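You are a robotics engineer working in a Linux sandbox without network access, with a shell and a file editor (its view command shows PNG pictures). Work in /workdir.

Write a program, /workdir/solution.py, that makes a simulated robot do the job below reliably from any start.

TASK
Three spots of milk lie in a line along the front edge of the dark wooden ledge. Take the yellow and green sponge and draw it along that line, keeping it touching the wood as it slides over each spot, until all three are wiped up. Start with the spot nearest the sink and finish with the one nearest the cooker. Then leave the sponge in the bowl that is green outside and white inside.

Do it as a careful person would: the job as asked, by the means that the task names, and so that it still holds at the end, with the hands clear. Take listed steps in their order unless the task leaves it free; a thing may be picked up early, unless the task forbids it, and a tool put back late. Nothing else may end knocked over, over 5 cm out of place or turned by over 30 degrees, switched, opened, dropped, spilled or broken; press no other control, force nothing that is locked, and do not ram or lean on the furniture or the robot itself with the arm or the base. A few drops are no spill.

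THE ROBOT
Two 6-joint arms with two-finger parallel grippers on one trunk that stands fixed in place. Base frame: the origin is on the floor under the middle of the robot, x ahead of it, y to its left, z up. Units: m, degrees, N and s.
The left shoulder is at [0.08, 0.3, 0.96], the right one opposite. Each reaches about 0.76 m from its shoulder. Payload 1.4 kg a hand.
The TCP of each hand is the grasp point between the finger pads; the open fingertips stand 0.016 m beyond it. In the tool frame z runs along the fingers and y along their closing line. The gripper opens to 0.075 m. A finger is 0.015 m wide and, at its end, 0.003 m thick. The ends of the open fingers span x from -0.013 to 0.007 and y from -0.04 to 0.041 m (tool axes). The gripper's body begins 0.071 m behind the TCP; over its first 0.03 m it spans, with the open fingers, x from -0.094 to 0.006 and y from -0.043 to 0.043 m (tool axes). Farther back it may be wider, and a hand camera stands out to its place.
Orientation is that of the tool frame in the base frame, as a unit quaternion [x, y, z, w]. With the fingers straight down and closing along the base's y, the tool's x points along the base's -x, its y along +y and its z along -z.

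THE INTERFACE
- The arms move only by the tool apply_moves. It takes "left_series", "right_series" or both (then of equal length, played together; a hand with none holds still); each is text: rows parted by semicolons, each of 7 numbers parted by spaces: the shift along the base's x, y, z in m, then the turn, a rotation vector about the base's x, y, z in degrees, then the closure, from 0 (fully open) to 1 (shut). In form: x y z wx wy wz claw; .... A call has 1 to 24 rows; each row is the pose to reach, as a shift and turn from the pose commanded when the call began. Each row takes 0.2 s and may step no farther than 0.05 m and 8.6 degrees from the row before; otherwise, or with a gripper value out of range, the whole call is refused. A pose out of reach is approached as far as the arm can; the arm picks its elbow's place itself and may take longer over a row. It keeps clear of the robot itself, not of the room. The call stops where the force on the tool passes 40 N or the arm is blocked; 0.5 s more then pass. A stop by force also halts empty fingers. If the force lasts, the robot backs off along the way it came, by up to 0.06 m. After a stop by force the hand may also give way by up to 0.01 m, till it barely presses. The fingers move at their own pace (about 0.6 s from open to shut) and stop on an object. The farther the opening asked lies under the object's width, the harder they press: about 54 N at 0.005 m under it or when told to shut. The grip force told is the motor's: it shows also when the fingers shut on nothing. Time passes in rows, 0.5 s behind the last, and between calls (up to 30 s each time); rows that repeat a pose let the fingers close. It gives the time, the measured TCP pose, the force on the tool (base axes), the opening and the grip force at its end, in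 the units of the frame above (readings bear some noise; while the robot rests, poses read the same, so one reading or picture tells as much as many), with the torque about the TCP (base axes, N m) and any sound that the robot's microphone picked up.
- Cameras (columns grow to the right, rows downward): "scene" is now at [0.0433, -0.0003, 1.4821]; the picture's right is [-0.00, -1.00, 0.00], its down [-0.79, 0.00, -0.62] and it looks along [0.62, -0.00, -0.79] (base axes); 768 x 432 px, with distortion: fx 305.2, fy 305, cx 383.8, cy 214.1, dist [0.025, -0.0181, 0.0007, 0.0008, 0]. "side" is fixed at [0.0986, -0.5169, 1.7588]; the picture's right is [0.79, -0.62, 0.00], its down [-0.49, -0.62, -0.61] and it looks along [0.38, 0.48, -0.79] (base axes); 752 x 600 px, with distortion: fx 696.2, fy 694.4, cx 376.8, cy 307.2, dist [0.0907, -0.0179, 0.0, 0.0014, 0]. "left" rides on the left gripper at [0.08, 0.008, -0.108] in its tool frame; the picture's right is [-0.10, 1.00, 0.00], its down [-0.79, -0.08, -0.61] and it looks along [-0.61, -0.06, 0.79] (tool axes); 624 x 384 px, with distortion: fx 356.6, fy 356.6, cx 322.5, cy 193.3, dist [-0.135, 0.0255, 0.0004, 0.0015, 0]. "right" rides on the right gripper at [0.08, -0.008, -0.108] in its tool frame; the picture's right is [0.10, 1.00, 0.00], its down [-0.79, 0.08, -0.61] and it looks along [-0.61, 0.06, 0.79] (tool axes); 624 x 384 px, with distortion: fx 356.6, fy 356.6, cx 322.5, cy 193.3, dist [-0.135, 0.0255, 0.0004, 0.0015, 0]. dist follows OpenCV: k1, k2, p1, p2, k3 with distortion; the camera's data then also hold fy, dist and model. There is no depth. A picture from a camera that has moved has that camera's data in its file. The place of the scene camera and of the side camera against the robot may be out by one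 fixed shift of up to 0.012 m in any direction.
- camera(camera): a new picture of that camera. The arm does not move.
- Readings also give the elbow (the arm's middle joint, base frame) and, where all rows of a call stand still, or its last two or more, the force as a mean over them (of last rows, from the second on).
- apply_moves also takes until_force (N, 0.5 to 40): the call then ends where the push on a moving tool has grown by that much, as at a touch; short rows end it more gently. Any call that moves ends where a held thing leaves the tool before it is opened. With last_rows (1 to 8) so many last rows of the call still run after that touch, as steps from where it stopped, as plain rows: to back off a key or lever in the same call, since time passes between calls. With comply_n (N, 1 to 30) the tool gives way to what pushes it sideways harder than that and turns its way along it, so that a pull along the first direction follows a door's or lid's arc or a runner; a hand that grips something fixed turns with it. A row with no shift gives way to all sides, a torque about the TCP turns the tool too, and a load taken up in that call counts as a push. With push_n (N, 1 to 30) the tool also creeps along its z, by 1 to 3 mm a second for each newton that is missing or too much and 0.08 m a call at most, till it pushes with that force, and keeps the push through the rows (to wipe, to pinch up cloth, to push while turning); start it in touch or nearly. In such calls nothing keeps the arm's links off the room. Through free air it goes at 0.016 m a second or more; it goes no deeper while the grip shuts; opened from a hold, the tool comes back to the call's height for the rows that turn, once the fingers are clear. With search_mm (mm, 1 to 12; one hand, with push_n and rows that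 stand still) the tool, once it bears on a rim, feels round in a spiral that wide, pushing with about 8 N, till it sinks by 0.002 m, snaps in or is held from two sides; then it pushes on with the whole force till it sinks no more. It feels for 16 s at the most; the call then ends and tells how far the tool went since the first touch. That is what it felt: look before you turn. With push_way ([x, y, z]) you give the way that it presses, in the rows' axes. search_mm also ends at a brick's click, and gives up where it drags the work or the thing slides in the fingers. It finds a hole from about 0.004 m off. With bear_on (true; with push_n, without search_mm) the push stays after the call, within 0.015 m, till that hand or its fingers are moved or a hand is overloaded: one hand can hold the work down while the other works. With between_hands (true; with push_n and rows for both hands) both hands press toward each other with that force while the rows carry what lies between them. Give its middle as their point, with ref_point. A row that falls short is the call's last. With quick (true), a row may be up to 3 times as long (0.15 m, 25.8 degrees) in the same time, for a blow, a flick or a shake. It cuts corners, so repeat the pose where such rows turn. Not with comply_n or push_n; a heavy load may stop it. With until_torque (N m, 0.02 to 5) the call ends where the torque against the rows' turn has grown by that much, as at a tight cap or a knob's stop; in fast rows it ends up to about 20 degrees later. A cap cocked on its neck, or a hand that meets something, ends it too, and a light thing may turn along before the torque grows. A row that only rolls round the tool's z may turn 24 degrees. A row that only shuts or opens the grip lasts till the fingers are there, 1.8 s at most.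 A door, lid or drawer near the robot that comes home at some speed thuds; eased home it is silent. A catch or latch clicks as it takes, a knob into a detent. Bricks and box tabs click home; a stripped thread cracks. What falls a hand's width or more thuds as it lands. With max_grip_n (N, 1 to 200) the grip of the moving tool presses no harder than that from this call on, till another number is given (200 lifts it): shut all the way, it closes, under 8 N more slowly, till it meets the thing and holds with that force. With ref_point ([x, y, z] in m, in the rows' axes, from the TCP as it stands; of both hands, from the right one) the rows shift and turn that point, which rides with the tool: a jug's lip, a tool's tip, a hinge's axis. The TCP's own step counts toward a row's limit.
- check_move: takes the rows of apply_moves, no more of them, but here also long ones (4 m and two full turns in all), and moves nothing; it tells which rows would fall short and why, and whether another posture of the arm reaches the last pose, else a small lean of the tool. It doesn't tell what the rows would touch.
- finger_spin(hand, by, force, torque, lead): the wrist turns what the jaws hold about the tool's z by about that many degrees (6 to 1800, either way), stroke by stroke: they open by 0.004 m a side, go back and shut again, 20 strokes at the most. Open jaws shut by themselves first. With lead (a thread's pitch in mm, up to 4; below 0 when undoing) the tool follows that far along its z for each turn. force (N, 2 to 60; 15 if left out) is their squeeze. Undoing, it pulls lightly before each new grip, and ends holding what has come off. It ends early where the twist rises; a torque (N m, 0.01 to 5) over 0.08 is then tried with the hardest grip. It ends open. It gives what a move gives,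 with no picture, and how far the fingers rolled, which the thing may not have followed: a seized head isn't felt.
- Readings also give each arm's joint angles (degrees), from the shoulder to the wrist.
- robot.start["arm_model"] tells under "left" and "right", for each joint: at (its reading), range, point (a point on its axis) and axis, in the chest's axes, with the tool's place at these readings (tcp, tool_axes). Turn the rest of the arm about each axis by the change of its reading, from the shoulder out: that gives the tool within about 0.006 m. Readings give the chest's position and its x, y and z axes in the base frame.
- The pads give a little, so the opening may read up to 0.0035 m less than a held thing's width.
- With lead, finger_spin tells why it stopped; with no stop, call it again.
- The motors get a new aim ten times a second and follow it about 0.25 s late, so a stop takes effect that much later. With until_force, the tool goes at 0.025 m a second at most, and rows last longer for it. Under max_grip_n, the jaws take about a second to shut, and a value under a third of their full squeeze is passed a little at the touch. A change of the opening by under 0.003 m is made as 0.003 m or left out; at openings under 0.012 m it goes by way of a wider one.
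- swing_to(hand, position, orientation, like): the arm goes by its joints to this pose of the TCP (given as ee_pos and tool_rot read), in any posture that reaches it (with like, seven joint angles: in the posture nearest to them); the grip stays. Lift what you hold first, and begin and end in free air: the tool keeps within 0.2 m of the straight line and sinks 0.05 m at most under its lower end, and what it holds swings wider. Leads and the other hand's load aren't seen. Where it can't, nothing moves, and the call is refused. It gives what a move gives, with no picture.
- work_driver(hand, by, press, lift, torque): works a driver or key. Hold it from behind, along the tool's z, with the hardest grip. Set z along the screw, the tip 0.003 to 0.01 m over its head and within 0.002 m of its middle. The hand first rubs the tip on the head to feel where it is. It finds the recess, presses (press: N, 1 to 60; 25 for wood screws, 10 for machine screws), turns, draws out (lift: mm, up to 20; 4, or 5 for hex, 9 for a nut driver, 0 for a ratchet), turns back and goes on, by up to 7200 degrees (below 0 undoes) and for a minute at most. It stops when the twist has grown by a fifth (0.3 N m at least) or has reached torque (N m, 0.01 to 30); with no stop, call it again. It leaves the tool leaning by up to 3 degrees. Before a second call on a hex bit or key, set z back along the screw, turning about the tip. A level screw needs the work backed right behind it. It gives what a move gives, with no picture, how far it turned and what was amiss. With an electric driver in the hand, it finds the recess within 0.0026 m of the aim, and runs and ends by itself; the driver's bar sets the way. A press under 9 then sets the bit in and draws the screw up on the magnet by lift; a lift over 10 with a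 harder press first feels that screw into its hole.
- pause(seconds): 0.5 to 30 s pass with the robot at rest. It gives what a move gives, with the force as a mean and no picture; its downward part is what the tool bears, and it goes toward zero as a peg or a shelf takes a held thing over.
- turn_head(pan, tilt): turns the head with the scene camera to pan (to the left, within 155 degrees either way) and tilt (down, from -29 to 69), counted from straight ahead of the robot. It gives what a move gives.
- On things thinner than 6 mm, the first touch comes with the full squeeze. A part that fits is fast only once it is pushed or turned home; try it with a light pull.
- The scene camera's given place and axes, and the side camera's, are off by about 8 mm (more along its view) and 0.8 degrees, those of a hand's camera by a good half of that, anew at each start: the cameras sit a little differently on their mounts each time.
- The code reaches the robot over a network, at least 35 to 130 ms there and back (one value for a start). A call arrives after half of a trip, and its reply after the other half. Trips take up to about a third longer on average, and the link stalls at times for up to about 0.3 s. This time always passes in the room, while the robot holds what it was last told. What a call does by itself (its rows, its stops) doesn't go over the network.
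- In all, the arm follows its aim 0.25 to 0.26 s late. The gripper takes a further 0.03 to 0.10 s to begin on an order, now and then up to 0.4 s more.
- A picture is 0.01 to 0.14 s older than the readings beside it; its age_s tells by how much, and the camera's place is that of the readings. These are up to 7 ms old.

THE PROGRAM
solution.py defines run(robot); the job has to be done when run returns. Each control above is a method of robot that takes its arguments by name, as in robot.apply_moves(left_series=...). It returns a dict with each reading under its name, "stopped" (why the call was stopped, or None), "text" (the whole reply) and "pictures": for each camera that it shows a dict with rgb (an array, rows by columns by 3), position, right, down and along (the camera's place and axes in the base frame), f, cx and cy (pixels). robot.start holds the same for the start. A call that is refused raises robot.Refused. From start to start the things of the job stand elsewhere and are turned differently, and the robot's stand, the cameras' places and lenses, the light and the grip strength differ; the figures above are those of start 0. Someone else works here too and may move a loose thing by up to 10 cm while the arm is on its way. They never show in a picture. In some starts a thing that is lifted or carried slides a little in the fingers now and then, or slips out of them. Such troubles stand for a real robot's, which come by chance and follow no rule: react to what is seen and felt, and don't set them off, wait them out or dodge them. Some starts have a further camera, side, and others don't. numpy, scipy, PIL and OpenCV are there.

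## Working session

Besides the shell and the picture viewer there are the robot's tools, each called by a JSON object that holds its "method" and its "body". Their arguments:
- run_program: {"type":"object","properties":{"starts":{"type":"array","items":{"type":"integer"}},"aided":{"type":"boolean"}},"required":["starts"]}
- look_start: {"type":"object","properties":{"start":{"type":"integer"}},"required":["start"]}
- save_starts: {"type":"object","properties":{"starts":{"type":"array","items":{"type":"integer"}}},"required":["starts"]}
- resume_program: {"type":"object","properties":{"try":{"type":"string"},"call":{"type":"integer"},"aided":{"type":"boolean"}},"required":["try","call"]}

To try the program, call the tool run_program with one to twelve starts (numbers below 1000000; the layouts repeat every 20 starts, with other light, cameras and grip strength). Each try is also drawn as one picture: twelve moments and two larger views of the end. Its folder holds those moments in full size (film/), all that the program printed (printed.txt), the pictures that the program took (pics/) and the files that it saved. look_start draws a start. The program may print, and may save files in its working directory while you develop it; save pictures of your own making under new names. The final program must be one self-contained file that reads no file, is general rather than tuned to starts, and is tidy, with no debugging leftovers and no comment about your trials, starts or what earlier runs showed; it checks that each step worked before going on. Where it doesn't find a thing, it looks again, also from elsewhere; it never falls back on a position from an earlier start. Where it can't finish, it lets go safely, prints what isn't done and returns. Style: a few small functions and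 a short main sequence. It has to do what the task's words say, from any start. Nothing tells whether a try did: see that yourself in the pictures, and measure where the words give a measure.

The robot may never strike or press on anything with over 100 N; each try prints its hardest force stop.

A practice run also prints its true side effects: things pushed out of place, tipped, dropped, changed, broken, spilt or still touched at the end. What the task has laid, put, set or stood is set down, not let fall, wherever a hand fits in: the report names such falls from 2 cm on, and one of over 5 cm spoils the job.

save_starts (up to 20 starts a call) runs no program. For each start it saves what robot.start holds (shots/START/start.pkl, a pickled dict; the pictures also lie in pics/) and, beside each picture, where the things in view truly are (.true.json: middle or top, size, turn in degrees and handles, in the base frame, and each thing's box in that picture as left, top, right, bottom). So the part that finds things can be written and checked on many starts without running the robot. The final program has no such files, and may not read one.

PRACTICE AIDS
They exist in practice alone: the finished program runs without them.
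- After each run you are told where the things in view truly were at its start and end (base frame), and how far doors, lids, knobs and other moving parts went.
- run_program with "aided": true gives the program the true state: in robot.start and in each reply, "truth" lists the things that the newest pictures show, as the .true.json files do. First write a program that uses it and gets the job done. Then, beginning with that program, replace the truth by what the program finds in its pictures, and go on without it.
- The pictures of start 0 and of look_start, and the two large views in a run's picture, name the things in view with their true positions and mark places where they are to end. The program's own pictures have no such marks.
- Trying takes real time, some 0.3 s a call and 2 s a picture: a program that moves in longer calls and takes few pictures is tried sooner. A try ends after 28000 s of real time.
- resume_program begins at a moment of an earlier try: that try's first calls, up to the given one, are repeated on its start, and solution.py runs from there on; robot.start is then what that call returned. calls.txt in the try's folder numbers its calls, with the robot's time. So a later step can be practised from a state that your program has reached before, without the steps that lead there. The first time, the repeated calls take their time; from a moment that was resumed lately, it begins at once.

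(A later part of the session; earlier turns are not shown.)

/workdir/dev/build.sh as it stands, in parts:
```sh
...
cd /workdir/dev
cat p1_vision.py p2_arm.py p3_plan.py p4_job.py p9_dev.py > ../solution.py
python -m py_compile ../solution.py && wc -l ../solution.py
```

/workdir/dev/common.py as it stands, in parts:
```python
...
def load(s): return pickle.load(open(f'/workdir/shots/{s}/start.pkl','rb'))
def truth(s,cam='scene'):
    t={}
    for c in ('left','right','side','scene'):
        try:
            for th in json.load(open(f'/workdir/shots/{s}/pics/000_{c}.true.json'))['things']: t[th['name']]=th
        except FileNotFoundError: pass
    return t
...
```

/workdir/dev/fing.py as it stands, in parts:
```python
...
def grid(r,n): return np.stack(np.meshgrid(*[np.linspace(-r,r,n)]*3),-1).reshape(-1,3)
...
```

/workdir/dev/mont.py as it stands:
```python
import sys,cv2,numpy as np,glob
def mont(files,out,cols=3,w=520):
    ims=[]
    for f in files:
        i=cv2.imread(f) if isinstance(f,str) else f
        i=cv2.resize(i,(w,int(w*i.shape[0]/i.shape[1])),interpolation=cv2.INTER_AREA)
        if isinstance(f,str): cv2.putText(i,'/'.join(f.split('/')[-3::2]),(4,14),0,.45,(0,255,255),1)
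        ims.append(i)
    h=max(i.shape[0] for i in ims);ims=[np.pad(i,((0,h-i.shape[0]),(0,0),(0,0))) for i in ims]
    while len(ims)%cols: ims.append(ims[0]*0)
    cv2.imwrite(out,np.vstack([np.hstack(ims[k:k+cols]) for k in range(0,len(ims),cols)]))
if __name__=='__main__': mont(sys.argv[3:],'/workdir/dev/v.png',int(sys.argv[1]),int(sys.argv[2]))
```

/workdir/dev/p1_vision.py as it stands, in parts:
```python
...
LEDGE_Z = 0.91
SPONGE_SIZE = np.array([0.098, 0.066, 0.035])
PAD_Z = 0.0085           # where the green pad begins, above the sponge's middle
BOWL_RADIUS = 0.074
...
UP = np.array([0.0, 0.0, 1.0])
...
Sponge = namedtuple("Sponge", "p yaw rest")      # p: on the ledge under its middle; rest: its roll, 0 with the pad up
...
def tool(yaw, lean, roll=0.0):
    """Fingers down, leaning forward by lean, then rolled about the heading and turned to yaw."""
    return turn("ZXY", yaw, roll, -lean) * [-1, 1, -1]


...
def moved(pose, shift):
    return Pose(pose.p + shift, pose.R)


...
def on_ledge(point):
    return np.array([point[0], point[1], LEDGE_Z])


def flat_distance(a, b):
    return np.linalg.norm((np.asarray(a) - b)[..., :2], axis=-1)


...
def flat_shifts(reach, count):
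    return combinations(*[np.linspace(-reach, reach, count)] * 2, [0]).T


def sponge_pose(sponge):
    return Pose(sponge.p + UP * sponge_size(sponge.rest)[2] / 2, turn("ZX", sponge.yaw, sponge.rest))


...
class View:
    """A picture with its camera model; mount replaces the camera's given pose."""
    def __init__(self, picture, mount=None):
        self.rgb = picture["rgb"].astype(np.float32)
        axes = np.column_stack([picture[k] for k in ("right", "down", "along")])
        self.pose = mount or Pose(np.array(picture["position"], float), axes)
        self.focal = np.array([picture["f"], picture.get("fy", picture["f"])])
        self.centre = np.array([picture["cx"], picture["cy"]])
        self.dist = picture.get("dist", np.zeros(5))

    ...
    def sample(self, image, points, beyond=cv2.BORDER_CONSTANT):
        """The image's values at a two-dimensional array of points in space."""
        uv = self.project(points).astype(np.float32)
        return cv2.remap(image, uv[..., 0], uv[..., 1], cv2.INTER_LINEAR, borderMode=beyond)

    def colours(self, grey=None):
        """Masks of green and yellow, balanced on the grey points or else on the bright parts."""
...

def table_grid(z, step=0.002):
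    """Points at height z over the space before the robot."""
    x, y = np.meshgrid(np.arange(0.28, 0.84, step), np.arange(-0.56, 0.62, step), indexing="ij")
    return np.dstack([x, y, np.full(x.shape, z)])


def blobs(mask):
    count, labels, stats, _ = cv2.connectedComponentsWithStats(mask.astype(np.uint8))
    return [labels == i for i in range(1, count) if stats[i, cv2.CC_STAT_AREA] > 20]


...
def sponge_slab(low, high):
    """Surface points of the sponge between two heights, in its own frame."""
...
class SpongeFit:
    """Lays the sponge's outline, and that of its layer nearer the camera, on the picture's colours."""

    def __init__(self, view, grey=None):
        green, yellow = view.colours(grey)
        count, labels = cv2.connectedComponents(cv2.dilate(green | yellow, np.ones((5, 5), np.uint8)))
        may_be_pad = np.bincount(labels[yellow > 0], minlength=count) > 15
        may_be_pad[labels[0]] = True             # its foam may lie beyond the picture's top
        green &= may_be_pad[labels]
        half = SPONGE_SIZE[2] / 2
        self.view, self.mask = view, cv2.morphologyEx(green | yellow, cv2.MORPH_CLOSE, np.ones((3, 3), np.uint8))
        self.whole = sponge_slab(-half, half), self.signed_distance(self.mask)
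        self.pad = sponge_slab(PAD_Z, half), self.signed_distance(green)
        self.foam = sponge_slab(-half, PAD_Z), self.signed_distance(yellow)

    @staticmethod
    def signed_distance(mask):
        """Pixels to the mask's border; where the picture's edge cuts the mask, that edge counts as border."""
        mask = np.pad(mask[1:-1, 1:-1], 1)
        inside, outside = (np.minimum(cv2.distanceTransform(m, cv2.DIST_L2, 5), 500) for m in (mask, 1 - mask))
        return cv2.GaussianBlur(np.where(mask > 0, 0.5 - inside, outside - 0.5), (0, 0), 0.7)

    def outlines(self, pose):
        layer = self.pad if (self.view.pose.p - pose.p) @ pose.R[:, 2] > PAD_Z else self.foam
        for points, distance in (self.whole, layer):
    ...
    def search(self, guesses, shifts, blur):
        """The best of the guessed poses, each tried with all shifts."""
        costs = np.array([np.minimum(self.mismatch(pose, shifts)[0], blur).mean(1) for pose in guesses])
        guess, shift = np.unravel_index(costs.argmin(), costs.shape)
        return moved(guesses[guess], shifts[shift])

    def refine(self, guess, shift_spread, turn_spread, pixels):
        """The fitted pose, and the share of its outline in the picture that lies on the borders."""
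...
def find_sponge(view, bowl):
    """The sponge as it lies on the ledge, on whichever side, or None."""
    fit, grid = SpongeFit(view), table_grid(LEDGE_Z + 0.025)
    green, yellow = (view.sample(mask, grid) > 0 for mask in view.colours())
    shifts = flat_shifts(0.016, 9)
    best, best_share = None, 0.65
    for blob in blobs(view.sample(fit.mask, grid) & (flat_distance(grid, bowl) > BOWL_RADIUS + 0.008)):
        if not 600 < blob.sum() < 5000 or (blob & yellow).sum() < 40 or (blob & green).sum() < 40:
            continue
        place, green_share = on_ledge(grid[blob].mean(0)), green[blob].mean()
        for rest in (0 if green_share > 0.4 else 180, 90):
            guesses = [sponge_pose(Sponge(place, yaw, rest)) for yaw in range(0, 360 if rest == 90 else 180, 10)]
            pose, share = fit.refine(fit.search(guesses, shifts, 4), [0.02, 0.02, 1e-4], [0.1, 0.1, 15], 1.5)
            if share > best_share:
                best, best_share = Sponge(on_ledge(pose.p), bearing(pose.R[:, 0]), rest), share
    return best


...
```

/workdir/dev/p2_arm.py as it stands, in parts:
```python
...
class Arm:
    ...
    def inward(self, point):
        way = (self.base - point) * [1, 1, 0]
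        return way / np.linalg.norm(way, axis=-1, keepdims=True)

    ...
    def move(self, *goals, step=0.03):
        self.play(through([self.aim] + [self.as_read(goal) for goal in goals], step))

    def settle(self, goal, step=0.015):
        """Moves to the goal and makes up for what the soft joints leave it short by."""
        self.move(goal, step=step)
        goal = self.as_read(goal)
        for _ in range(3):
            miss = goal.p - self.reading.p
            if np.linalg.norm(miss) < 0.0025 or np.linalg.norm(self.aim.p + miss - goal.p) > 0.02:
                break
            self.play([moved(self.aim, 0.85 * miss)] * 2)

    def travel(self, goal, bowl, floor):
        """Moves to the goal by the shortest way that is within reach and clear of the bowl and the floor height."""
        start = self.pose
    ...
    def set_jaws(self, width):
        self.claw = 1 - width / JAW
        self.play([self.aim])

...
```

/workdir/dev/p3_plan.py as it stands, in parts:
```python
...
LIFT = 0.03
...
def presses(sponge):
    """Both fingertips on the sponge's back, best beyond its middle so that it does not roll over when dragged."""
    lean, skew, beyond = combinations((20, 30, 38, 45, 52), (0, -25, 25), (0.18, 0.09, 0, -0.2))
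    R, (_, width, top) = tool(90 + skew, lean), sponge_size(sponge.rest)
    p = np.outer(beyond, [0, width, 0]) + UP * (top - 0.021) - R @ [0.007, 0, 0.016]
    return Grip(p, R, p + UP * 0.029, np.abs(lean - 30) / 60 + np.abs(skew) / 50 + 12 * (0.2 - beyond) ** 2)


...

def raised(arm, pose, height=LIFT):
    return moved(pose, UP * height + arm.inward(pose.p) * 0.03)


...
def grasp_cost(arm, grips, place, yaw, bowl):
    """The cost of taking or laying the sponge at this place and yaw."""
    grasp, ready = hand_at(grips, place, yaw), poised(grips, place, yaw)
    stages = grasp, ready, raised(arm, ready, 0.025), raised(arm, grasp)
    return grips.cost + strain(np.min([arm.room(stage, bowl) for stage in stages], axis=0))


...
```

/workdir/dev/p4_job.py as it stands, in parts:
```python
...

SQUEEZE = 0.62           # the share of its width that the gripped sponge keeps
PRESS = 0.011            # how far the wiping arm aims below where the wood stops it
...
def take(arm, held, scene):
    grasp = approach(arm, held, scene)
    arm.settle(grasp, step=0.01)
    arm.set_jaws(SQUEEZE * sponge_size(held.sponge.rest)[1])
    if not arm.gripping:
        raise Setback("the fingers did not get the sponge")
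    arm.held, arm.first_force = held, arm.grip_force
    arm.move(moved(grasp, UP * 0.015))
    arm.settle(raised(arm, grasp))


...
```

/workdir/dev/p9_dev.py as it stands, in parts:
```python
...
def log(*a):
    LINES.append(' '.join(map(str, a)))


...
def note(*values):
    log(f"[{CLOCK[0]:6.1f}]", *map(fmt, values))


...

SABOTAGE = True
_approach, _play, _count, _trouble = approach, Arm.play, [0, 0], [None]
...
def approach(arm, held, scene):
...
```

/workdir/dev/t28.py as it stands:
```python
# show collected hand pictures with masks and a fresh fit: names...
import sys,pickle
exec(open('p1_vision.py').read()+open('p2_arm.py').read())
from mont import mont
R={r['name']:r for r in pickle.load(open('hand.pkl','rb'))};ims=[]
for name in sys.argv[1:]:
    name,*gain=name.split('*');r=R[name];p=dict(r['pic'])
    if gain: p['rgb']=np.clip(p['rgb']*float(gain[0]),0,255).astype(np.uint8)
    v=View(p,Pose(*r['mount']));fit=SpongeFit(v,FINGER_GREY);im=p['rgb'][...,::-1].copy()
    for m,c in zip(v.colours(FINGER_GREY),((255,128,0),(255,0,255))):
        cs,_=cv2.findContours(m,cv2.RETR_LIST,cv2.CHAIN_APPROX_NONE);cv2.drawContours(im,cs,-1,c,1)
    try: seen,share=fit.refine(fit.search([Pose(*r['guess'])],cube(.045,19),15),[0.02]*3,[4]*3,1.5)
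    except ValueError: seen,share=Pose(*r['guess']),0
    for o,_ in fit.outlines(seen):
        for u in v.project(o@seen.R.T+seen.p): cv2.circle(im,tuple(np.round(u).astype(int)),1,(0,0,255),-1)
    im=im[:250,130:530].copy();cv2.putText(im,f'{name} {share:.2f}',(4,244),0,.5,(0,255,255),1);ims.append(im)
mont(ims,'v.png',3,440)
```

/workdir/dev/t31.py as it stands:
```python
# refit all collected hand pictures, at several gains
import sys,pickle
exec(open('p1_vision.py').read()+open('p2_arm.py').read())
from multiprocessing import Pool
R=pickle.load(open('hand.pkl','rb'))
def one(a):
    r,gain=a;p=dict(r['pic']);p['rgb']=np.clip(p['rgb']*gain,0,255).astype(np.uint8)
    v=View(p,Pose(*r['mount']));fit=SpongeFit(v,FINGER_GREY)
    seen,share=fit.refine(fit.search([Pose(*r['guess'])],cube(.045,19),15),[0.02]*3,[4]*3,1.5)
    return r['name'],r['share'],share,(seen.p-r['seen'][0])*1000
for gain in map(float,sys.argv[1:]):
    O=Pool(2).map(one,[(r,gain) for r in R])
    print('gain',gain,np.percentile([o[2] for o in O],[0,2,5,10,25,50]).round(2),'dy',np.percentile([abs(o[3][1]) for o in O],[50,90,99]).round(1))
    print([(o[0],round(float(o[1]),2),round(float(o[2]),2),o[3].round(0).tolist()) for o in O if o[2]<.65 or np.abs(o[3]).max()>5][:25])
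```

```bash
cd /workdir/dev; python - <<'E'
s=open('p1_vision.py').read()
a=s.index("    def __init__(self, view, grey=None):");b=s.index("    @staticmethod\n    def signed_distance")
s=s[:a]+'''    def __init__(self, view, grey=None):
        green, yellow = view.colours(grey)
        count, labels = cv2.connectedComponents(cv2.dilate(green | yellow, np.ones((5, 5), np.uint8)))
        may_be_pad = np.bincount(labels[yellow > 0], minlength=count) > 15
        may_be_pad[labels[0]] = True             # its foam may lie beyond the picture's top
        green &= may_be_pad[labels]
        white, half = view.glare(green | yellow), SPONGE_SIZE[2] / 2
        self.view = view
        self.mask = cv2.morphologyEx(green | yellow | white, cv2.MORPH_CLOSE, np.ones((3, 3), np.uint8))
        self.whole = sponge_slab(-half, half), self.signed_distance(self.mask)
        self.pad = sponge_slab(PAD_Z, half), self.signed_distance(green | white)
        self.foam = sponge_slab(-half, PAD_Z), self.signed_distance(yellow | white)

'''+s[b:]
s=s.replace('''

def table_grid(''','''
    def glare(self, coloured):
        """The colourless rest of overexposed patches that are for a good part coloured."""
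        labels = cv2.connectedComponents((self.rgb[..., 1] > 240).astype(np.uint8))[1]
        share = np.bincount(labels.ravel(), coloured.ravel()) / np.bincount(labels.ravel()).clip(1)
        return ((share > 0.3)[labels] & (labels > 0) & (coloured == 0)).astype(np.uint8)


def table_grid(''')
open('p1_vision.py','w').write(s)
E
sed -i 's/for m,c in zip(v.colours(FINGER_GREY),((255,128,0),(255,0,255))):/for m,c in zip(((fit.whole[1]<0).astype(np.uint8),(fit.pad[1]<0).astype(np.uint8)),((255,0,255),(255,128,0))):/' t28.py
python t28.py 014_start78:5 014_start78:16 '014_start78:7*1.3' '014_start78:8*1.3' '014_start78:15*1.3' '014_start78:16*1.15'; python t31.py 1 1.7
```

```text
gain 1.0 [0.4  0.61 0.71 0.89 0.96 0.99] dy [0.  0.  0.6]
[('007_start4:26', 0.61, 0.61, [0.0, 0.0, 0.0]), ('007_start4:28', 0.62, 0.62, [0.0, 0.0, 0.0]), ('007_start4:30', 0.62, 0.62, [0.0, 0.0, 0.0]), ('007_start4:32', 0.6, 0.6, [0.0, 0.0, 0.0]), ('007_start4:34', 0.59, 0.59, [0.0, 0.0, 0.0]), ('007_start4:36', 0.59, 0.59, [0.0, 0.0, 0.0]), ('007_start4:38', 0.61, 0.61, [0.0, 0.0, 0.0]), ('007_start4:40', 0.61, 0.61, [0.0, 0.0, 0.0]), ('007_start4:42', 0.63, 0.63, [0.0, 0.0, 0.0]), ('007_start4:44', 0.61, 0.61, [0.0, 0.0, 0.0]), ('009_start45:15', 0.6, 0.59, [0.0, -0.0, -1.0]), ('014_start61:1', 0.09, 0.4, [50.0, -38.0, 59.0]), ('014_start65:17', 0.61, 0.61, [0.0, 0.0, 0.0]), ('014_start67:21', 0.39, 0.45, [0.0, 0.0, 0.0]), ('014_start78:5', 0.26, 1.0, [18.0, 1.0, -64.0]), ('014_start78:16', 0.31, 0.99, [10.0, -4.0, -59.0])]
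gain 1.7 [0.27 0.56 0.66 0.78 0.96 0.99] dy [0.  0.4 8. ]
[('007_start4:6', 0.95, 0.53, [-0.0, -0.0, -3.0]), ('007_start4:26', 0.61, 0.58, [0.0, 0.0, 2.0]), ('007_start4:28', 0.62, 0.59, [0.0, 1.0, 4.0]), ('007_start4:30', 0.62, 0.56, [0.0, 1.0, 2.0]), ('007_start4:32', 0.6, 0.57, [0.0, 0.0, 0.0]), ('007_start4:34', 0.59, 0.6, [-2.0, 2.0, 7.0]), ('007_start4:36', 0.59, 0.59, [-1.0, 2.0, 3.0]), ('007_start4:38', 0.61, 0.6, [0.0, -0.0, -0.0]), ('007_start4:40', 0.61, 0.6, [-0.0, 1.0, 3.0]), ('007_start4:44', 0.61, 0.69, [-1.0, 2.0, 5.0]), ('008_start24:6', 0.78, 0.8, [-0.0, -9.0, 13.0]), ('009_start45:15', 0.6, 0.8, [-0.0, 5.0, 11.0]), ('009_start59:16', 0.71, 0.69, [0.0, -0.0, 10.0]), ('014_start61:1', 0.09, 0.4, [51.0, -38.0, 59.0]), ('014_start64:6', 0.92, 0.71, [5.0, 2.0, 1.0]), ('014_start64:7', 0.96, 0.78, [0.0, 5.0, 14.0]), ('014_start65:17', 0.61, 0.59, [0.0, -0.0, -0.0]), ('014_start67:21', 0.39, 0.56, [-1.0, -5.0, -14.0]), ('014_start67:23', 0.59, 0.66, [0.0, -7.0, -10.0]), ('014_start71:5', 0.99, 0.69, [-1.0, -4.0, 8.0]), ('014_start78:5', 0.26, 0.45, [60.0, 11.0, -36.0]), ('014_start78:7', 0.91, 0.27, [75.0, 19.0, 36.0]), ('014_start78:8', 0.85, 0.89, [5.0, 6.0, 45.0]), ('014_start78:15', 0.91, 0.51, [7.0, 3.0, -18.0]), ('014_start78:16', 0.31, 0.53, [15.0, 1.0, -86.0])]
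```

View /workdir/dev/v.png

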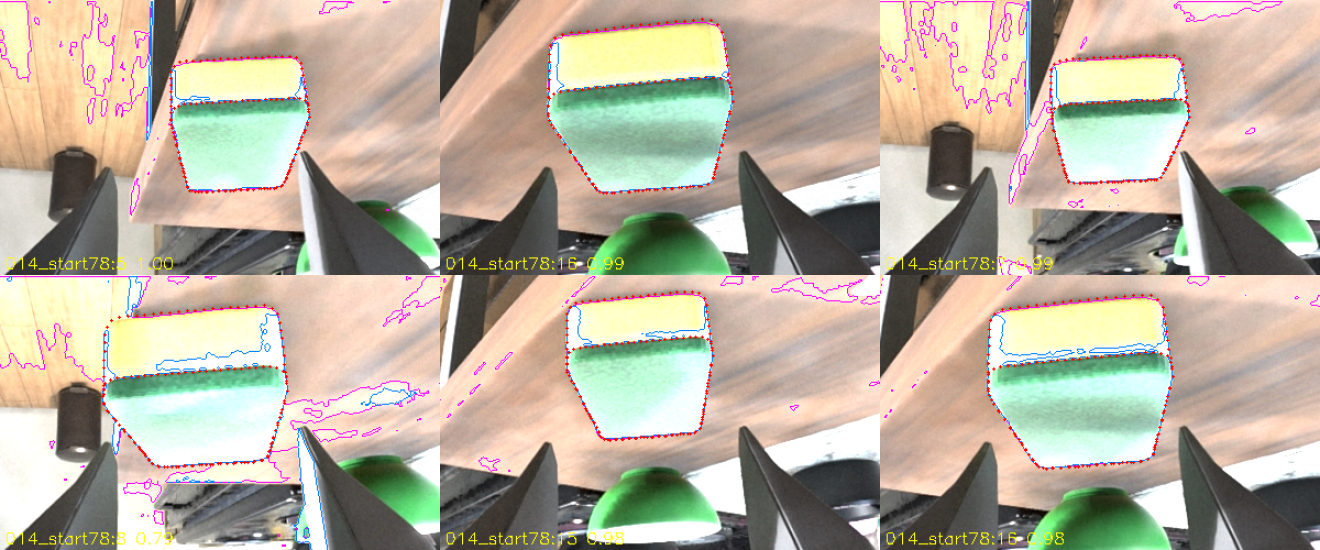

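```bash
cd /workdir/dev; python - <<'E'
s=open('p1_vision.py').read()
s=s.replace("if not 600 < blob.sum() < 5000 or (blob & yellow).sum() < 40 or (blob & green).sum() < 40:","if not 600 < blob.sum() < 5000 or (blob & yellow).sum() < 40:")
open('p1_vision.py','w').write(s)
E
cat > t32.py <<'E'
# every candidate blob of the head fit: true sponge or not, with its best share
import sys,pickle,glob
exec(open('p1_vision.py').read())
from common import load,truth
from multiprocessing import Pool
def one(a):
    name,p,t,b=a
    view=View(p);fit,grid=SpongeFit(view),table_grid(LEDGE_Z+.025)
    green, yellow = (view.sample(mask, grid) > 0 for mask in view.colours())
    out=[]
    for blob in blobs(view.sample(fit.mask, grid)& (flat_distance(grid, b) > BOWL_RADIUS + 0.008)):
        place, green_share = on_ledge(grid[blob].mean(0)), green[blob].mean()
        if not 600 < blob.sum() < 5000 or (blob & yellow).sum() < 40: continue
        row=[]
        for rest in (0 if green_share > 0.4 else 180, 90):
            guesses = [sponge_pose(Sponge(place, yaw, rest)) for yaw in range(0, 360 if rest == 90 else 180, 10)]
            pose, share = fit.refine(fit.search(guesses, flat_shifts(0.016, 9), 4), [0.02, 0.02, 1e-4], [0.1, 0.1, 15], 1.5);row.append(share)
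        out.append((name,bool(flat_distance(place,t['centre'])<.05),round(float(green_share),2),np.round(row,2).tolist(),place[:2].round(2).tolist()))
    return out
jobs=[(str(s),load(s)['pictures']['scene'],truth(s)['sponge'],truth(s)['cereal bowl']['centre']) for s in list(range(20))+list(range(100,180))]
for d in glob.glob('../runs/014_*'):
    L=pickle.load(open(d+'/log.pkl','rb'))[1:]
    for i in [0,len(L)-1]+([13,14,15,21] if d.endswith('71') else []):
        r=L[i][2];t={t['name']:t for t in r.get('truth') or []}
        if L[i][1]=='scene' and 'sponge' in t: jobs.append((d[-11:]+':%d'%i,r['pictures']['scene'],t['sponge'],t['cereal bowl']['centre']))
R=[o for x in Pool(2).map(one,jobs) for o in x]
T=[r for r in R if r[1]];F=[r for r in R if not r[1]]
print(len(jobs),'true',len(T),sorted(T,key=lambda r:max(r[3]))[:8]);print('false',len(F),sorted(F,key=lambda r:-max(r[3]))[:10]);print([r for r in T if 'start71' in r[0]])
E
time python t32.py
```

```text
127 true 117 [('178', True, 0.73, [0.8, 0.64], [0.51, -0.16]), ('117', True, 0.82, [0.82, 0.45], [0.43, -0.09]), ('142', True, 0.81, [0.82, 0.46], [0.42, -0.04]), ('158', True, 0.73, [0.84, 0.62], [0.51, -0.14]), ('014_start62:0', True, 0.84, [0.85, 0.41], [0.43, -0.04]), ('109', True, 0.86, [0.89, 0.46], [0.47, -0.02]), ('165', True, 0.82, [0.9, 0.36], [0.51, -0.07]), ('167', True, 0.71, [0.91, 0.71], [0.59, 0.01])]
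false 1 [('014_start68:24', False, 0.18, [0.57, 0.76], [0.75, -0.28])]
[('014_start71:0', True, 0.71, [1.0, 0.64], [0.52, -0.11]), ('014_start71:68', True, 0.0, [1.0, 0.58], [0.49, -0.1]), ('014_start71:13', True, 0.01, [1.0, 0.78], [0.52, -0.09]), ('014_start71:14', True, 0.0, [1.0, 0.9], [0.52, -0.08]), ('014_start71:15', True, 0.0, [1.0, 0.71], [0.53, -0.09]), ('014_start71:21', True, 0.0, [1.0, 0.59], [0.49, -0.1])]
real	0m20.635s
user	0m38.181s
sys	0m0.762s
```

```bash
cd /workdir/dev; python t30.py 014_start68:24 014_start71:13,14,21 014_start63:$(python -c "
import pickle;print(len(pickle.load(open('../runs/014_start63/log.pkl','rb')))-2)") 014_start65:$(python -c "
import pickle;print(len(pickle.load(open('../runs/014_start65/log.pkl','rb')))-2)"); tail -3 ../runs/014_start68/log.txt | cut -c1-250
```

```text
24 3963 2107 1803
None
13 2238 2202 31
Sponge(p=array([ 0.52699139, -0.08779158,  0.91      ]), yaw=98.4251519812931, rest=180)
14 2222 2217 5
Sponge(p=array([ 0.52558729, -0.08512851,  0.91      ]), yaw=97.69504171387165, rest=180)
21 2143 2143 0
Sponge(p=array([ 0.48823795, -0.09802947,  0.91      ]), yaw=117.56784169626731, rest=180)
30 2803 1975 777
None
21 3244 1771 1417
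None
         #119 r rows=12 t=159.1 p=[0.2637, -0.3796, 1.0126] ang=[-13.5  23.8  -0.7] F=[3.6, 0.3, 1.5] w=0.0749 gf=0.1  
         #121 pic 24 scene sponge [0.652, -0.241, 0.961] yaw 7 top 0.996 bowl [0.65, -0.242, 0.944]
[ 160.2] scene sponge=None bowl=[ 0.668 -0.258  0.978] spots=[[0.545, 0.283], [0.547, 0.163], [0.546, 0.04]] milk=0
```

View /workdir/dev/v.png

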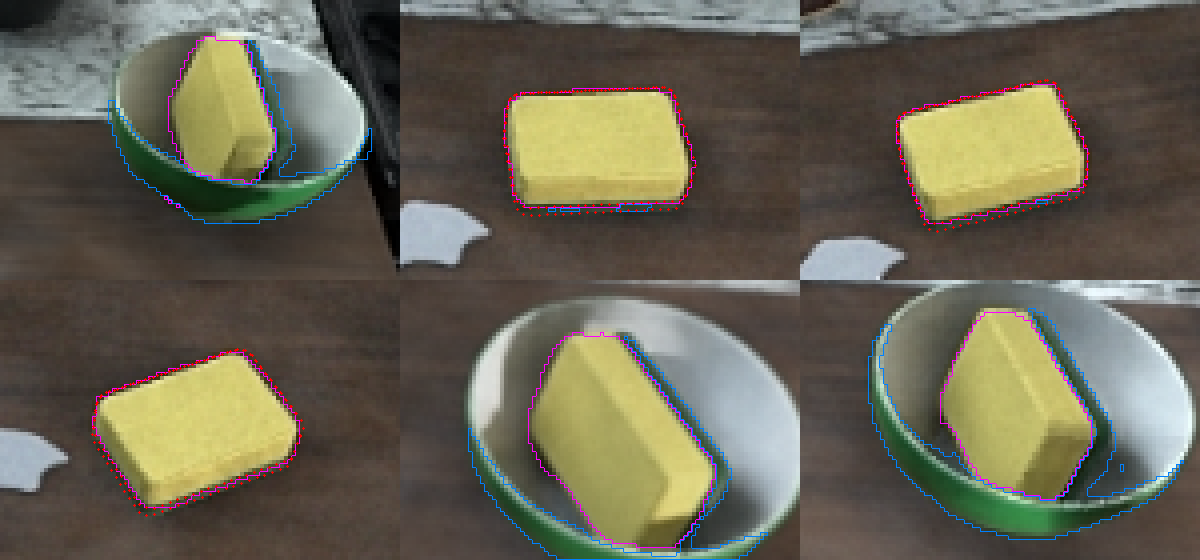

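```bash
cd /workdir/dev; python - <<'E'
s=open('p1_vision.py').read()
s=s.replace("            if share > best_share:\n","            if share > best_share and flat_distance(pose.p, bowl) > BOWL_RADIUS:\n")
open('p1_vision.py','w').write(s)
E
grep -n "left the tool" ../runs/014_*/log.txt | cut -d: -f1 | uniq -c; grep -n "depth" ../runs/014_start69/log.txt | head -2 | cut -c1-200; awk '/depth/{f=1} f{print; n++} n>42{exit}' ../runs/014_start69/log.txt | sed 's/\[.*left the tool.*/LEFT/; s/stopped.*left the tool.*/LEFT/' | cut -c1-215
```

```text
      1 ../runs/014_start63/log.txt
      1 ../runs/014_start64/log.txt
      2 ../runs/014_start68/log.txt
     17 ../runs/014_start69/log.txt
45:[  44.4] depth left pose=[0.4728 0.4345 0.9331] ang=[ 0.3 30.7  0.3] lag=[ 0.4  1.5 14.7] F=[3.9, 2.1, 8.5] w=0.0412 gf=8.7 0
117:[ 116.0] depth left pose=[0.4737 0.4327 0.9348] ang=[ 0.2 35.2  0.1] lag=[ 1.4 -0.3 12.6] F=[-0.6, 0.2, 5.1] w=0.0411 gf=8.6 0
[  44.4] depth left pose=[0.4728 0.4345 0.9331] ang=[ 0.3 30.7  0.3] lag=[ 0.4  1.5 14.7] F=[3.9, 2.1, 8.5] w=0.0412 gf=8.7 0
         #36 pic 6 scene sponge [0.481, 0.435, 0.927] yaw 0 top 0.943 bowl [0.516, -0.178, 0.944]
[  44.4] align [0. 0. 0.] believed [0.4769 0.4346 0.9276]
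         #37 l rows=5 t=46.0 p=LEFT
         #38 l rows=5 t=47.4 p=LEFT
         #39 l rows=5 t=48.9 p=LEFT
         #40 l rows=5 t=50.5 p=LEFT
         #41 l rows=6 t=52.3 p=[0.4908, 0.4129, 0.9287] ang=[ 1.3 28.   1.8] F=[5.8, 5.8, 4.7] w=0.041 gf=6.5  
[  52.3] stroke left pose=[0.4781 0.4112 0.9354] ang=[ 2.  32.3  3.3] lag=[ 6.3 20.7 12. ] F=[5.8, 5.8, 4.7] w=0.041 gf=6.5 [0.4722 0.3905 0.9344]
         #42 l rows=5 t=53.8 p=[0.49, 0.3681, 0.9279] ang=[ 1.  28.7  1.4] F=[6.1, 4.3, 4.2] w=0.041 gf=7.3  
[  53.8] stroke left pose=[0.4773 0.3664 0.9336] ang=[ 1.6 33.   3. ] lag=[11.6 18.4 10.2] F=[6.1, 4.3, 4.2] w=0.041 gf=7.3 [0.472  0.348  0.9344]
         #43 pic 7 scene sponge [0.486, 0.37, 0.927] yaw 1 top 0.945 bowl [0.516, -0.178, 0.944]
[  53.8] align [0.002 0.005 0.   ] believed [0.4816 0.3669 0.9277]
         #44 l rows=5 t=55.5 p=[0.4854, 0.3202, 0.9274] ang=[ 1.  29.1  1. ] F=[5.0, 4.0, 4.4] w=0.041 gf=6.0  
[  55.5] stroke left pose=[0.4747 0.3235 0.9339] ang=[ 1.6 33.4  2.6] lag=[13.6 16.5 10.5] F=[5.0, 4.0, 4.4] w=0.041 gf=6.0 [0.4727 0.307  0.9344]
         #45 l rows=5 t=57.1 p=[0.4815, 0.2667, 0.9269] ang=[-0.3 28.7 -0.7] F=[2.2, 0.2, 2.8] w=0.0411 gf=8.5  
[  57.1] stroke left pose=[0.4708 0.27   0.9339] ang=[ 0.2 33.   0.9] lag=[11.1  4.  10.5] F=[2.2, 0.2, 2.8] w=0.0411 gf=8.5 [0.4733 0.266  0.9344]
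         #46 pic 8 scene sponge [0.478, 0.268, 0.927] yaw 0 top 0.944 bowl [0.516, -0.178, 0.944]
[  57.1] align [ 0.    -0.001  0.   ] believed [0.4751 0.2701 0.9277]
         #47 l rows=5 t=59.3 p=LEFT
         #48 l rows=3 t=61.1 p=LEFT
         #49 l rows=3 t=62.8 p=LEFT
         #50 l rows=2 t=63.8 p=[0.4785, 0.2288, 0.9264] ang=[-0.1 27.7 -1.4] F=[-2.1, 2.2, 1.9] w=0.0411 gf=7.9  
[  63.8] stroke left pose=[0.4678 0.2311 0.9339] ang=[ 0.4 31.9  0.3] lag=[ 4.8  6.1 10.5] F=[-2.1, 2.2, 1.9] w=0.0411 gf=7.9 [0.474  0.225  0.9344]
         #51 l rows=5 t=65.0 p=LEFT
         #52 l rows=5 t=66.6 p=LEFT
         #53 l rows=5 t=68.2 p=LEFT
         #54 l rows=5 t=69.6 p=LEFT
         #55 l rows=5 t=71.2 p=LEFT
LEFT
         #56 l rows=10 t=72.8 p=LEFT
         #57 l rows=9 t=75.2 p=[0.4512, -0.0089, 0.959] ang=[-9.3 26.2 -2.6] F=[-7.3, 7.2, -3.7] w=0.0411 gf=8.6  
         #58 l rows=3 t=76.3 p=[0.4747, -0.0291, 0.9397] ang=[-9.3 26.3 -2.7] F=[-11.0, 9.9, -5.2] w=0.0411 gf=8.2  
         #59 l rows=1 t=77.1 p=[0.4752, -0.0295, 0.9292] ang=[-9.3 26.1 -2.6] F=[5.5, -4.4, 2.0] w=0.0411 gf=8.4  
[  77.1] SABOTAGE slip left pose=[ 0.4645 -0.0272  0.9372] ang=[-8.9 30.  -0.2] lag=[ 0.5 -0.8  2.8] F=[5.5, -4.4, 2.0] w=0.0411 gf=8.4
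         #60 l rows=1 t=78.4 p=[0.4746, -0.028, 0.9267] ang=[-9.4 25.9 -2.3] F=[4.0, -3.7, 3.8] w=0.0749 gf=0.0  
         #61 l rows=1 t=79.5 p=[0.4757, -0.0293, 0.9267] ang=[-9.3 26.2 -2.7] F=[3.9, -2.8, 3.6] w=0.0423 gf=8.3  
         #62 l rows=1 t=80.5 p=[0.4756, -0.0294, 0.9267] ang=[-9.3 26.2 -2.6] F=[3.5, -3.4, 1.9] w=0.075 gf=0.0  
         #63 l rows=6 t=82.2 p=[0.4357, -0.0072, 0.9871] ang=[-9.6 26.  -2.6] F=[9.1, -7.4, 3.4] w=0.075 gf=0.0  
         #64 l rows=19 t=86.6 p=[0.2587, 0.4759, 1.0117] ang=[29.6 15.5  0.8] F=[-3.1, -3.2, -5.2] w=0.075 gf=0.1  
         #66 pic 9 scene sponge [0.473, -0.031, 0.926] yaw -9 top 0.942 bowl [0.516, -0.178, 0.944]
[  87.7] scene sponge=Sponge(p=array([ 0.468 , -0.0304,  0.91  ]), yaw=171.16898211924055, rest=0) bowl=[ 0.511 -0.178  0.978] spots=[[0.476, 0.348], [0.478, 0.225], [0.475, 0.102]] milk=1
[  87.7] fetch left 0.100 Held(ang=[-0. 34.  0.] p=[-0.004   0.      0.0242] yaw=-9 rest=0) 
```

```bash
cd /workdir/dev; grep "left the tool" ../runs/014_start69/log.txt | sed 's/the held thing left the tool//' | cut -c9-260 | head -14;  grep -h "left the tool" ../runs/014_start6[348]/log.txt | cut -c9-330; grep -l "left the tool" ../runs/*/log.txt | while read f; do echo $f $(grep -c "left the tool" $f); done | tr '\n' ' '
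```

```text
 #19 l rows=1 t=25.9 p=[0.4763, -0.0249, 0.9488] ang=[-9.2 26.8 -2.8] F=[0.0, -0.9, 0.7] w=0.0411 gf=8.2 stopped in row 1 (left hand): ; the commanded pose is now the measured one ['stopped in row 1 (left hand): the held thing left the tool; the comman
 #37 l rows=5 t=46.0 p=[0.4851, 0.4346, 0.9292] ang=[ 1.2 27.   2.1] F=[-0.7, 0.3, 0.8] w=0.0411 gf=7.6 stopped in row 3 (left hand): ; the commanded pose is now the measured one ['stopped in row 3 (left hand): the held thing left the tool; the command
 #38 l rows=5 t=47.4 p=[0.4883, 0.4286, 0.929] ang=[ 0.2 27.8  0.5] F=[0.2, -0.5, 0.7] w=0.0411 gf=7.8 stopped in row 3 (left hand): ; the commanded pose is now the measured one ['stopped in row 3 (left hand): the held thing left the tool; the commande
 #39 l rows=5 t=48.9 p=[0.4889, 0.4283, 0.9295] ang=[ 0.7 27.7  1. ] F=[-0.1, 0.3, 1.0] w=0.0411 gf=7.7 stopped in row 3 (left hand): ; the commanded pose is now the measured one ['stopped in row 3 (left hand): the held thing left the tool; the command
 #40 l rows=5 t=50.5 p=[0.4899, 0.4269, 0.9295] ang=[ 1.2 28.   2.4] F=[0.6, 0.0, 0.3] w=0.0411 gf=7.4 stopped in row 4 (left hand): ; the commanded pose is now the measured one ['stopped in row 4 (left hand): the held thing left the tool; the commande
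 #47 l rows=5 t=59.3 p=[0.4793, 0.237, 0.9275] ang=[ 0.1 28.5 -0.4] F=[-1.1, 0.7, 0.3] w=0.0411 gf=8.0 stopped in row 5 (left hand): ; the commanded pose is now the measured one ['stopped in row 5 (left hand): the held thing left the tool; the commande
 #48 l rows=3 t=61.1 p=[0.4792, 0.2355, 0.9275] ang=[ 0.5 28.   0.2] F=[0.6, 0.8, 0.5] w=0.0411 gf=7.9 stopped in row 3 (left hand): ; the commanded pose is now the measured one ['stopped in row 3 (left hand): the held thing left the tool; the commande
 #49 l rows=3 t=62.8 p=[0.4794, 0.235, 0.9275] ang=[ 0.7 28.1  0.3] F=[0.3, 0.3, 0.6] w=0.0411 gf=8.1 stopped in row 3 (left hand): ; the commanded pose is now the measured one ['stopped in row 3 (left hand): the held thing left the tool; the commanded
 #51 l rows=5 t=65.0 p=[0.4794, 0.2254, 0.9275] ang=[ 0.7 27.8  0.8] F=[0.2, 0.6, 0.7] w=0.0411 gf=8.1 stopped in row 2 (left hand): ; the commanded pose is now the measured one ['stopped in row 2 (left hand): the held thing left the tool; the commande
 #52 l rows=5 t=66.6 p=[0.4798, 0.2137, 0.9276] ang=[ 1.  27.4  1.2] F=[-0.1, 1.5, 0.5] w=0.0411 gf=8.5 stopped in row 4 (left hand): ; the commanded pose is now the measured one ['stopped in row 4 (left hand): the held thing left the tool; the command
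 #53 l rows=5 t=68.2 p=[0.4805, 0.2142, 0.9273] ang=[ 0.4 27.7 -0.3] F=[0.4, -0.5, 1.4] w=0.0411 gf=8.2 stopped in row 3 (left hand): ; the commanded pose is now the measured one ['stopped in row 3 (left hand): the held thing left the tool; the command
 #54 l rows=5 t=69.6 p=[0.4805, 0.2142, 0.9275] ang=[ 0.5 27.5  0.1] F=[-1.0, 0.1, 0.3] w=0.0411 gf=8.1 stopped in row 3 (left hand): ; the commanded pose is now the measured one ['stopped in row 3 (left hand): the held thing left the tool; the command
 #55 l rows=5 t=71.2 p=[0.4806, 0.2142, 0.9276] ang=[ 0.6 27.7  0.4] F=[0.6, -0.4, 0.2] w=0.0411 gf=7.9 stopped in row 3 (left hand): ; the commanded pose is now the measured one ['stopped in row 3 (left hand): the held thing left the tool; the command
 Setback: stopped in row 3 (left hand): ; the commanded pose is now the measured one
 #71 l rows=1 t=117.1 p=[0.5213, 0.014, 0.9303] ang=[-74.2  45.2   1.6] F=[-0.5, 0.1, -0.2] w=0.0229 gf=13.8 stopped in row 1 (left hand): the held thing left the tool; the commanded pose is now the measured one ['stopped in row 1 (left hand): the held thing left the tool; the commanded pose is now the measured one']
 #32 l rows=1 t=48.9 p=[0.5495, -0.1042, 0.9294] ang=[-38.   44.2  -1.1] F=[-0.1, -0.3, 1.4] w=0.0411 gf=8.2 stopped in row 1 (left hand): the held thing left the tool; the commanded pose is now the measured one ['stopped in row 1 (left hand): the held thing left the tool; the commanded pose is now the measured one']
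 #54 l rows=1 t=73.9 p=[0.5104, -0.0681, 0.9333] ang=[-30.7  44.2   0.9] F=[2.0, -2.7, 1.6] w=0.0228 gf=12.6 stopped in row 1 (left hand): the held thing left the tool; the commanded pose is now the measured one ['stopped in row 1 (left hand): the held thing left the tool; the commanded pose is now the measured one']
 #104 r rows=1 t=138.2 p=[0.5111, 0.0033, 0.9299] ang=[-15.3  38.3  -0.3] F=[-2.1, -2.2, -0.4] w=0.0232 gf=13.0 stopped in row 1 (right hand): the held thing left the tool; the commanded pose is now the measured one ['stopped in row 1 (right hand): the held thing left the tool; the commanded pose is now the measured one'
../runs/007_start13/log.txt 3 ../runs/007_start16/log.txt 2 ../runs/007_start19/log.txt 3 ../runs/007_start2/log.txt 1 ../runs/007_start4/log.txt 1 ../runs/008_start20/log.txt 3 ../runs/008_start23/log.txt 3 ../runs/008_start24/log.txt 3 ../runs/008_start27/log.txt 1 ../runs/008_start30/log.txt 2 ../runs/008_start32/log.txt 3 ../runs/009_start48/log.txt 3 ../runs/009_start50/log.txt 2 ../runs/009_start52/log.txt 2 ../runs/009_start56/log.txt 2 ../runs/009_start59/log.txt 1 ../runs/014_start63/log.txt 1 ../runs/014_start64/log.txt 1 ../runs/014_start68/log.txt 2 ../runs/014_start69/log.txt 17 
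```

```bash
cd /workdir/dev; cat > t33.py <<'E'
# descents of takes: sideways drift of the reading from the last sight, and lag at that sight
import sys,re,glob
import numpy as np
exec(open('p1_vision.py').read())
rows=[]
for f in sorted(sum((glob.glob(f'../runs/{r}*/log.txt') for r in sys.argv[1:]),[])):
    L=open(f).read().split('\n')
    for i,l in enumerate(L):
        if ' sight ' in l and i+3<len(L) and 'scene' in L[i+1] and ' rows=' in L[i+2] and 'w=0.07' in L[i+2] and 'rows=1 ' not in L[i+2]:
            prev=next(x for x in L[i::-1] if ' rows=' in x)
            P=lambda x:np.array(eval(re.search(r' p=(\[.*?\])',x).group(1)))
            A=lambda x:np.array(re.search(r'ang=\[(.*?)\]',x).group(1).split(),float)
            lag=np.array(re.search(r'lag=\[(.*?)\]',l).group(1).split(),float)
            R=tool(*A(l));d=(P(L[i+2])-P(prev))*1000
            nxt=[x for x in L[i+2:i+8] if ' rows=' in x]
            k=next((j for j,x in enumerate(nxt) if 'w=0.07' not in x),None)
            d2=(P(nxt[k-1])-P(prev))*1000 if k else d*np.nan
            rows.append((f[8:-8],i,round(lag@R[:,1],1),round(d@R[:,1],1),round(d2@R[:,1],1),round(d[2],1),(A(L[i+2])-A(prev)).round(1).tolist(),k))
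a=np.array([r[2:6] for r in rows],float);print(len(a));print('lag_y at ready, drift_y first, drift_y final, dz');print(np.nanpercentile(a,[0,5,25,50,75,95,100],axis=0).round(1));print(np.corrcoef(a[:,0],a[:,1])[0,1])
for r in rows:
    if abs(r[3])>2.5 or r[0] in('007_start4','014_start67'): print(r)
E
python t33.py 007 008 009 014 | cut -c1-150 | head -50
```

```text
107
lag_y at ready, drift_y first, drift_y final, dz
[[ -5.1  -4.7  -7.6 -61.6]
 [ -2.8  -2.7  -1.9 -50.6]
 [ -1.4  -1.3  -1.  -31.5]
 [ -0.1   0.   -0.2 -29.1]
 [  1.2   1.2   1.1 -27. ]
 [  2.6   2.6   2.  -23.7]
 [  4.8   4.    2.9 -20.2]]
0.11157923070113804
('007_start13', 35, np.float64(-0.4), np.float64(2.6), np.float64(2.7), np.float64(-33.5), [0.2, -0.1, 0.0], 2)
('007_start15', 52, np.float64(4.8), np.float64(-3.3), np.float64(-2.6), np.float64(-23.8), [0.2, 0.9, -0.4], 2)
('007_start15', 114, np.float64(0.7), np.float64(-3.3), np.float64(-1.2), np.float64(-31.0), [-0.2, 0.1, -0.3], 2)
('007_start4', 40, np.float64(2.1), np.float64(0.6), np.float64(-0.7), np.float64(-25.5), [0.2, 0.9, -0.1], 2)
('007_start4', 102, np.float64(-2.0), np.float64(-3.1), np.float64(-1.2), np.float64(-20.2), [-0.6, 0.8, 0.3], 2)
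('008_start28', 104, np.float64(-0.7), np.float64(-2.8), np.float64(-1.6), np.float64(-25.4), [-0.6, 0.7, -0.1], 2)
('008_start30', 78, np.float64(-4.4), np.float64(-2.9), np.float64(-0.5), np.float64(-33.5), [-0.9, -0.4, 0.5], 2)
('009_start45', 14, np.float64(1.0), np.float64(3.0), np.float64(1.9), np.float64(-31.9), [0.8, -0.1, 0.3], 2)
('009_start48', 14, np.float64(-1.4), np.float64(2.6), np.float64(1.3), np.float64(-27.2), [0.2, 0.5, -0.2], 3)
('009_start48', 117, np.float64(-0.1), np.float64(2.6), np.float64(0.8), np.float64(-25.4), [0.5, 0.1, -0.1], 2)
('009_start49', 77, np.float64(-2.8), np.float64(2.9), np.float64(1.1), np.float64(-28.6), [-0.1, 0.5, 0.3], 2)
('014_start62', 98, np.float64(0.8), np.float64(3.4), np.float64(2.5), np.float64(-29.1), [0.2, 0.3, 0.6], 3)
('014_start63', 100, np.float64(0.9), np.float64(3.8), np.float64(2.9), np.float64(-49.6), [-0.7, 0.7, 1.2], 3)
('014_start65', 125, np.float64(-2.7), np.float64(2.6), np.float64(1.9), np.float64(-55.6), [-0.3, 4.9, 2.0], 2)
('014_start67', 42, np.float64(-1.4), np.float64(2.0), np.float64(0.3), np.float64(-28.7), [-0.4, 0.3, 0.4], 2)
('014_start67', 115, np.float64(-3.0), np.float64(-2.6), np.float64(-0.4), np.float64(-20.4), [-0.5, 0.4, 0.4], 2)
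('014_start67', 146, np.float64(-1.7), np.float64(-4.7), np.float64(-7.6), np.float64(-47.8), [-7.5, 4.7, 1.6], 3)
('014_start68', 40, np.float64(0.1), np.float64(4.0), np.float64(2.0), np.float64(-58.7), [-0.7, 3.8, -0.3], 2)
```

```bash
cd /workdir/dev; python - <<'E'
s=open('p3_plan.py').read()
s=s.replace("(0, -25, 25), (0.18, 0.09, 0, -0.2))","(0, -25, 25), (0.09, 0, -0.2))").replace("12 * (0.2 - beyond) ** 2","12 * (0.15 - beyond) ** 2")
s=s.replace('''def raised(arm, pose, height=LIFT):
    return moved(pose, UP * height + arm.inward(pose.p) * 0.03)
''','''def raised(arm, pose):
    return moved(pose, UP * LIFT + arm.inward(pose.p) * 0.03)


def lookout(arm, ready):
    """A pose above and behind the ready one, from which the hand camera has the sponge well in view."""
    back = arm.inward(ready.p) + np.cross(UP, ready.R[..., 1])
    return moved(ready, UP * 0.025 + 0.03 * back / np.linalg.norm(back, axis=-1, keepdims=True))
''')
s=s.replace("raised(arm, ready, 0.025)","lookout(arm, ready)")
open('p3_plan.py','w').write(s)
s=open('p4_job.py').read()
s=s.replace("raised(arm, ready, 0.025)","lookout(arm, ready)")
s=s.replace('''    grasp = approach(arm, held, scene)
    arm.settle(grasp, step=0.01)
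    arm.set_jaws(SQ''','''    for _ in range(3):
        grasp = approach(arm, held, scene)
        arm.move(grasp, step=0.01)
        note("entered", arm)
        if arm.lag[2] < 0.01:                    # with more, a finger may have landed on the sponge
            break
    arm.settle(grasp)
    arm.set_jaws(SQ''')
s=s.replace("SQUEEZE = 0.62 ","SQUEEZE = 0.5  ")
open('p4_job.py','w').write(s)
s=open('p2_arm.py').read()
s=s.replace('''        """Moves to the goal and makes up for what the soft joints leave it short by."""
        self.move(goal, step=step)
''','''        """Moves to the goal and makes up for what the soft joints leave it short by."""
        self.move(goal, step=0.015)
''').replace("def settle(self, goal, step=0.015):","def settle(self, goal):")
open('p2_arm.py','w').write(s)
E
sed -i 's/^SABOTAGE = True/SABOTAGE = False/' p9_dev.py; grep -n "settle(" p4_job.py | head -20; ./build.sh; python - <<'E'
exec(open('/workdir/dev/p1_vision.py').read())
R=tool(0,30);print(np.cross(UP,R[:,1]))
E
cat t29.py | head -30
```

```text
39:        arm.settle(ready)
55:    arm.settle(grasp)
61:    arm.settle(raised(arm, grasp))
91:        arm.settle(down)
143:    arm.settle(moved(corners[0], UP * 0.015))
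159:        arm.settle(over)
168:            arm.settle(moved(over, bowl - before))
1088 ../solution.py
[-1. -0.  0.]
# drags: planned against achieved
import sys,re,os,numpy as np
num=lambda s:np.array([float(x) for x in re.findall(r'-?\d+\.?\d*(?:e-?\d+)?',s)])
for d in sys.argv[1:]:
    f=d+'/log.txt' if os.path.exists(d+'/log.txt') else d+'/printed.txt'
    L=open(f).read().split('\n');drag=None
    for l in L:
        if '] scene ' in l and 'None' not in l:
            v=num(l.split('array(')[1])[:5]
            if drag: print(d[5:].ljust(12),drag,f'got d=({(v[0]-s[0])*1e3:4.0f},{(v[1]-s[1])*1e3:4.0f},{(v[3]-s[3]+90)%180-90:4.0f}) rest {s[4]:.0f}>{v[4]:.0f}');drag=None
            s=v
        if l.startswith('[        slide') and 'None' not in l: plan=num(l.split('ang=')[1]);side=l.split(', ')[1][0]
        if '] pressed' in l: lag=num(l.split('lag=')[1])[:3]
        if '] dragged' in l:
            drag=f'{side} skew {plan[0]-90:3.0f} lean {plan[1]:.0f} beyond {plan[4]*1e3:3.0f} lag {lag[0]:3.0f},{lag[1]:3.0f},{lag[2]:3.0f} endlag {num(l.split("lag=")[1])[2]:3.0f} want d=({(plan[8]-s[0])*1e3:4.0f},{(plan[9]-s[1])*1e3:4.0f},{plan[11]-plan[6]:4.0f})'
```

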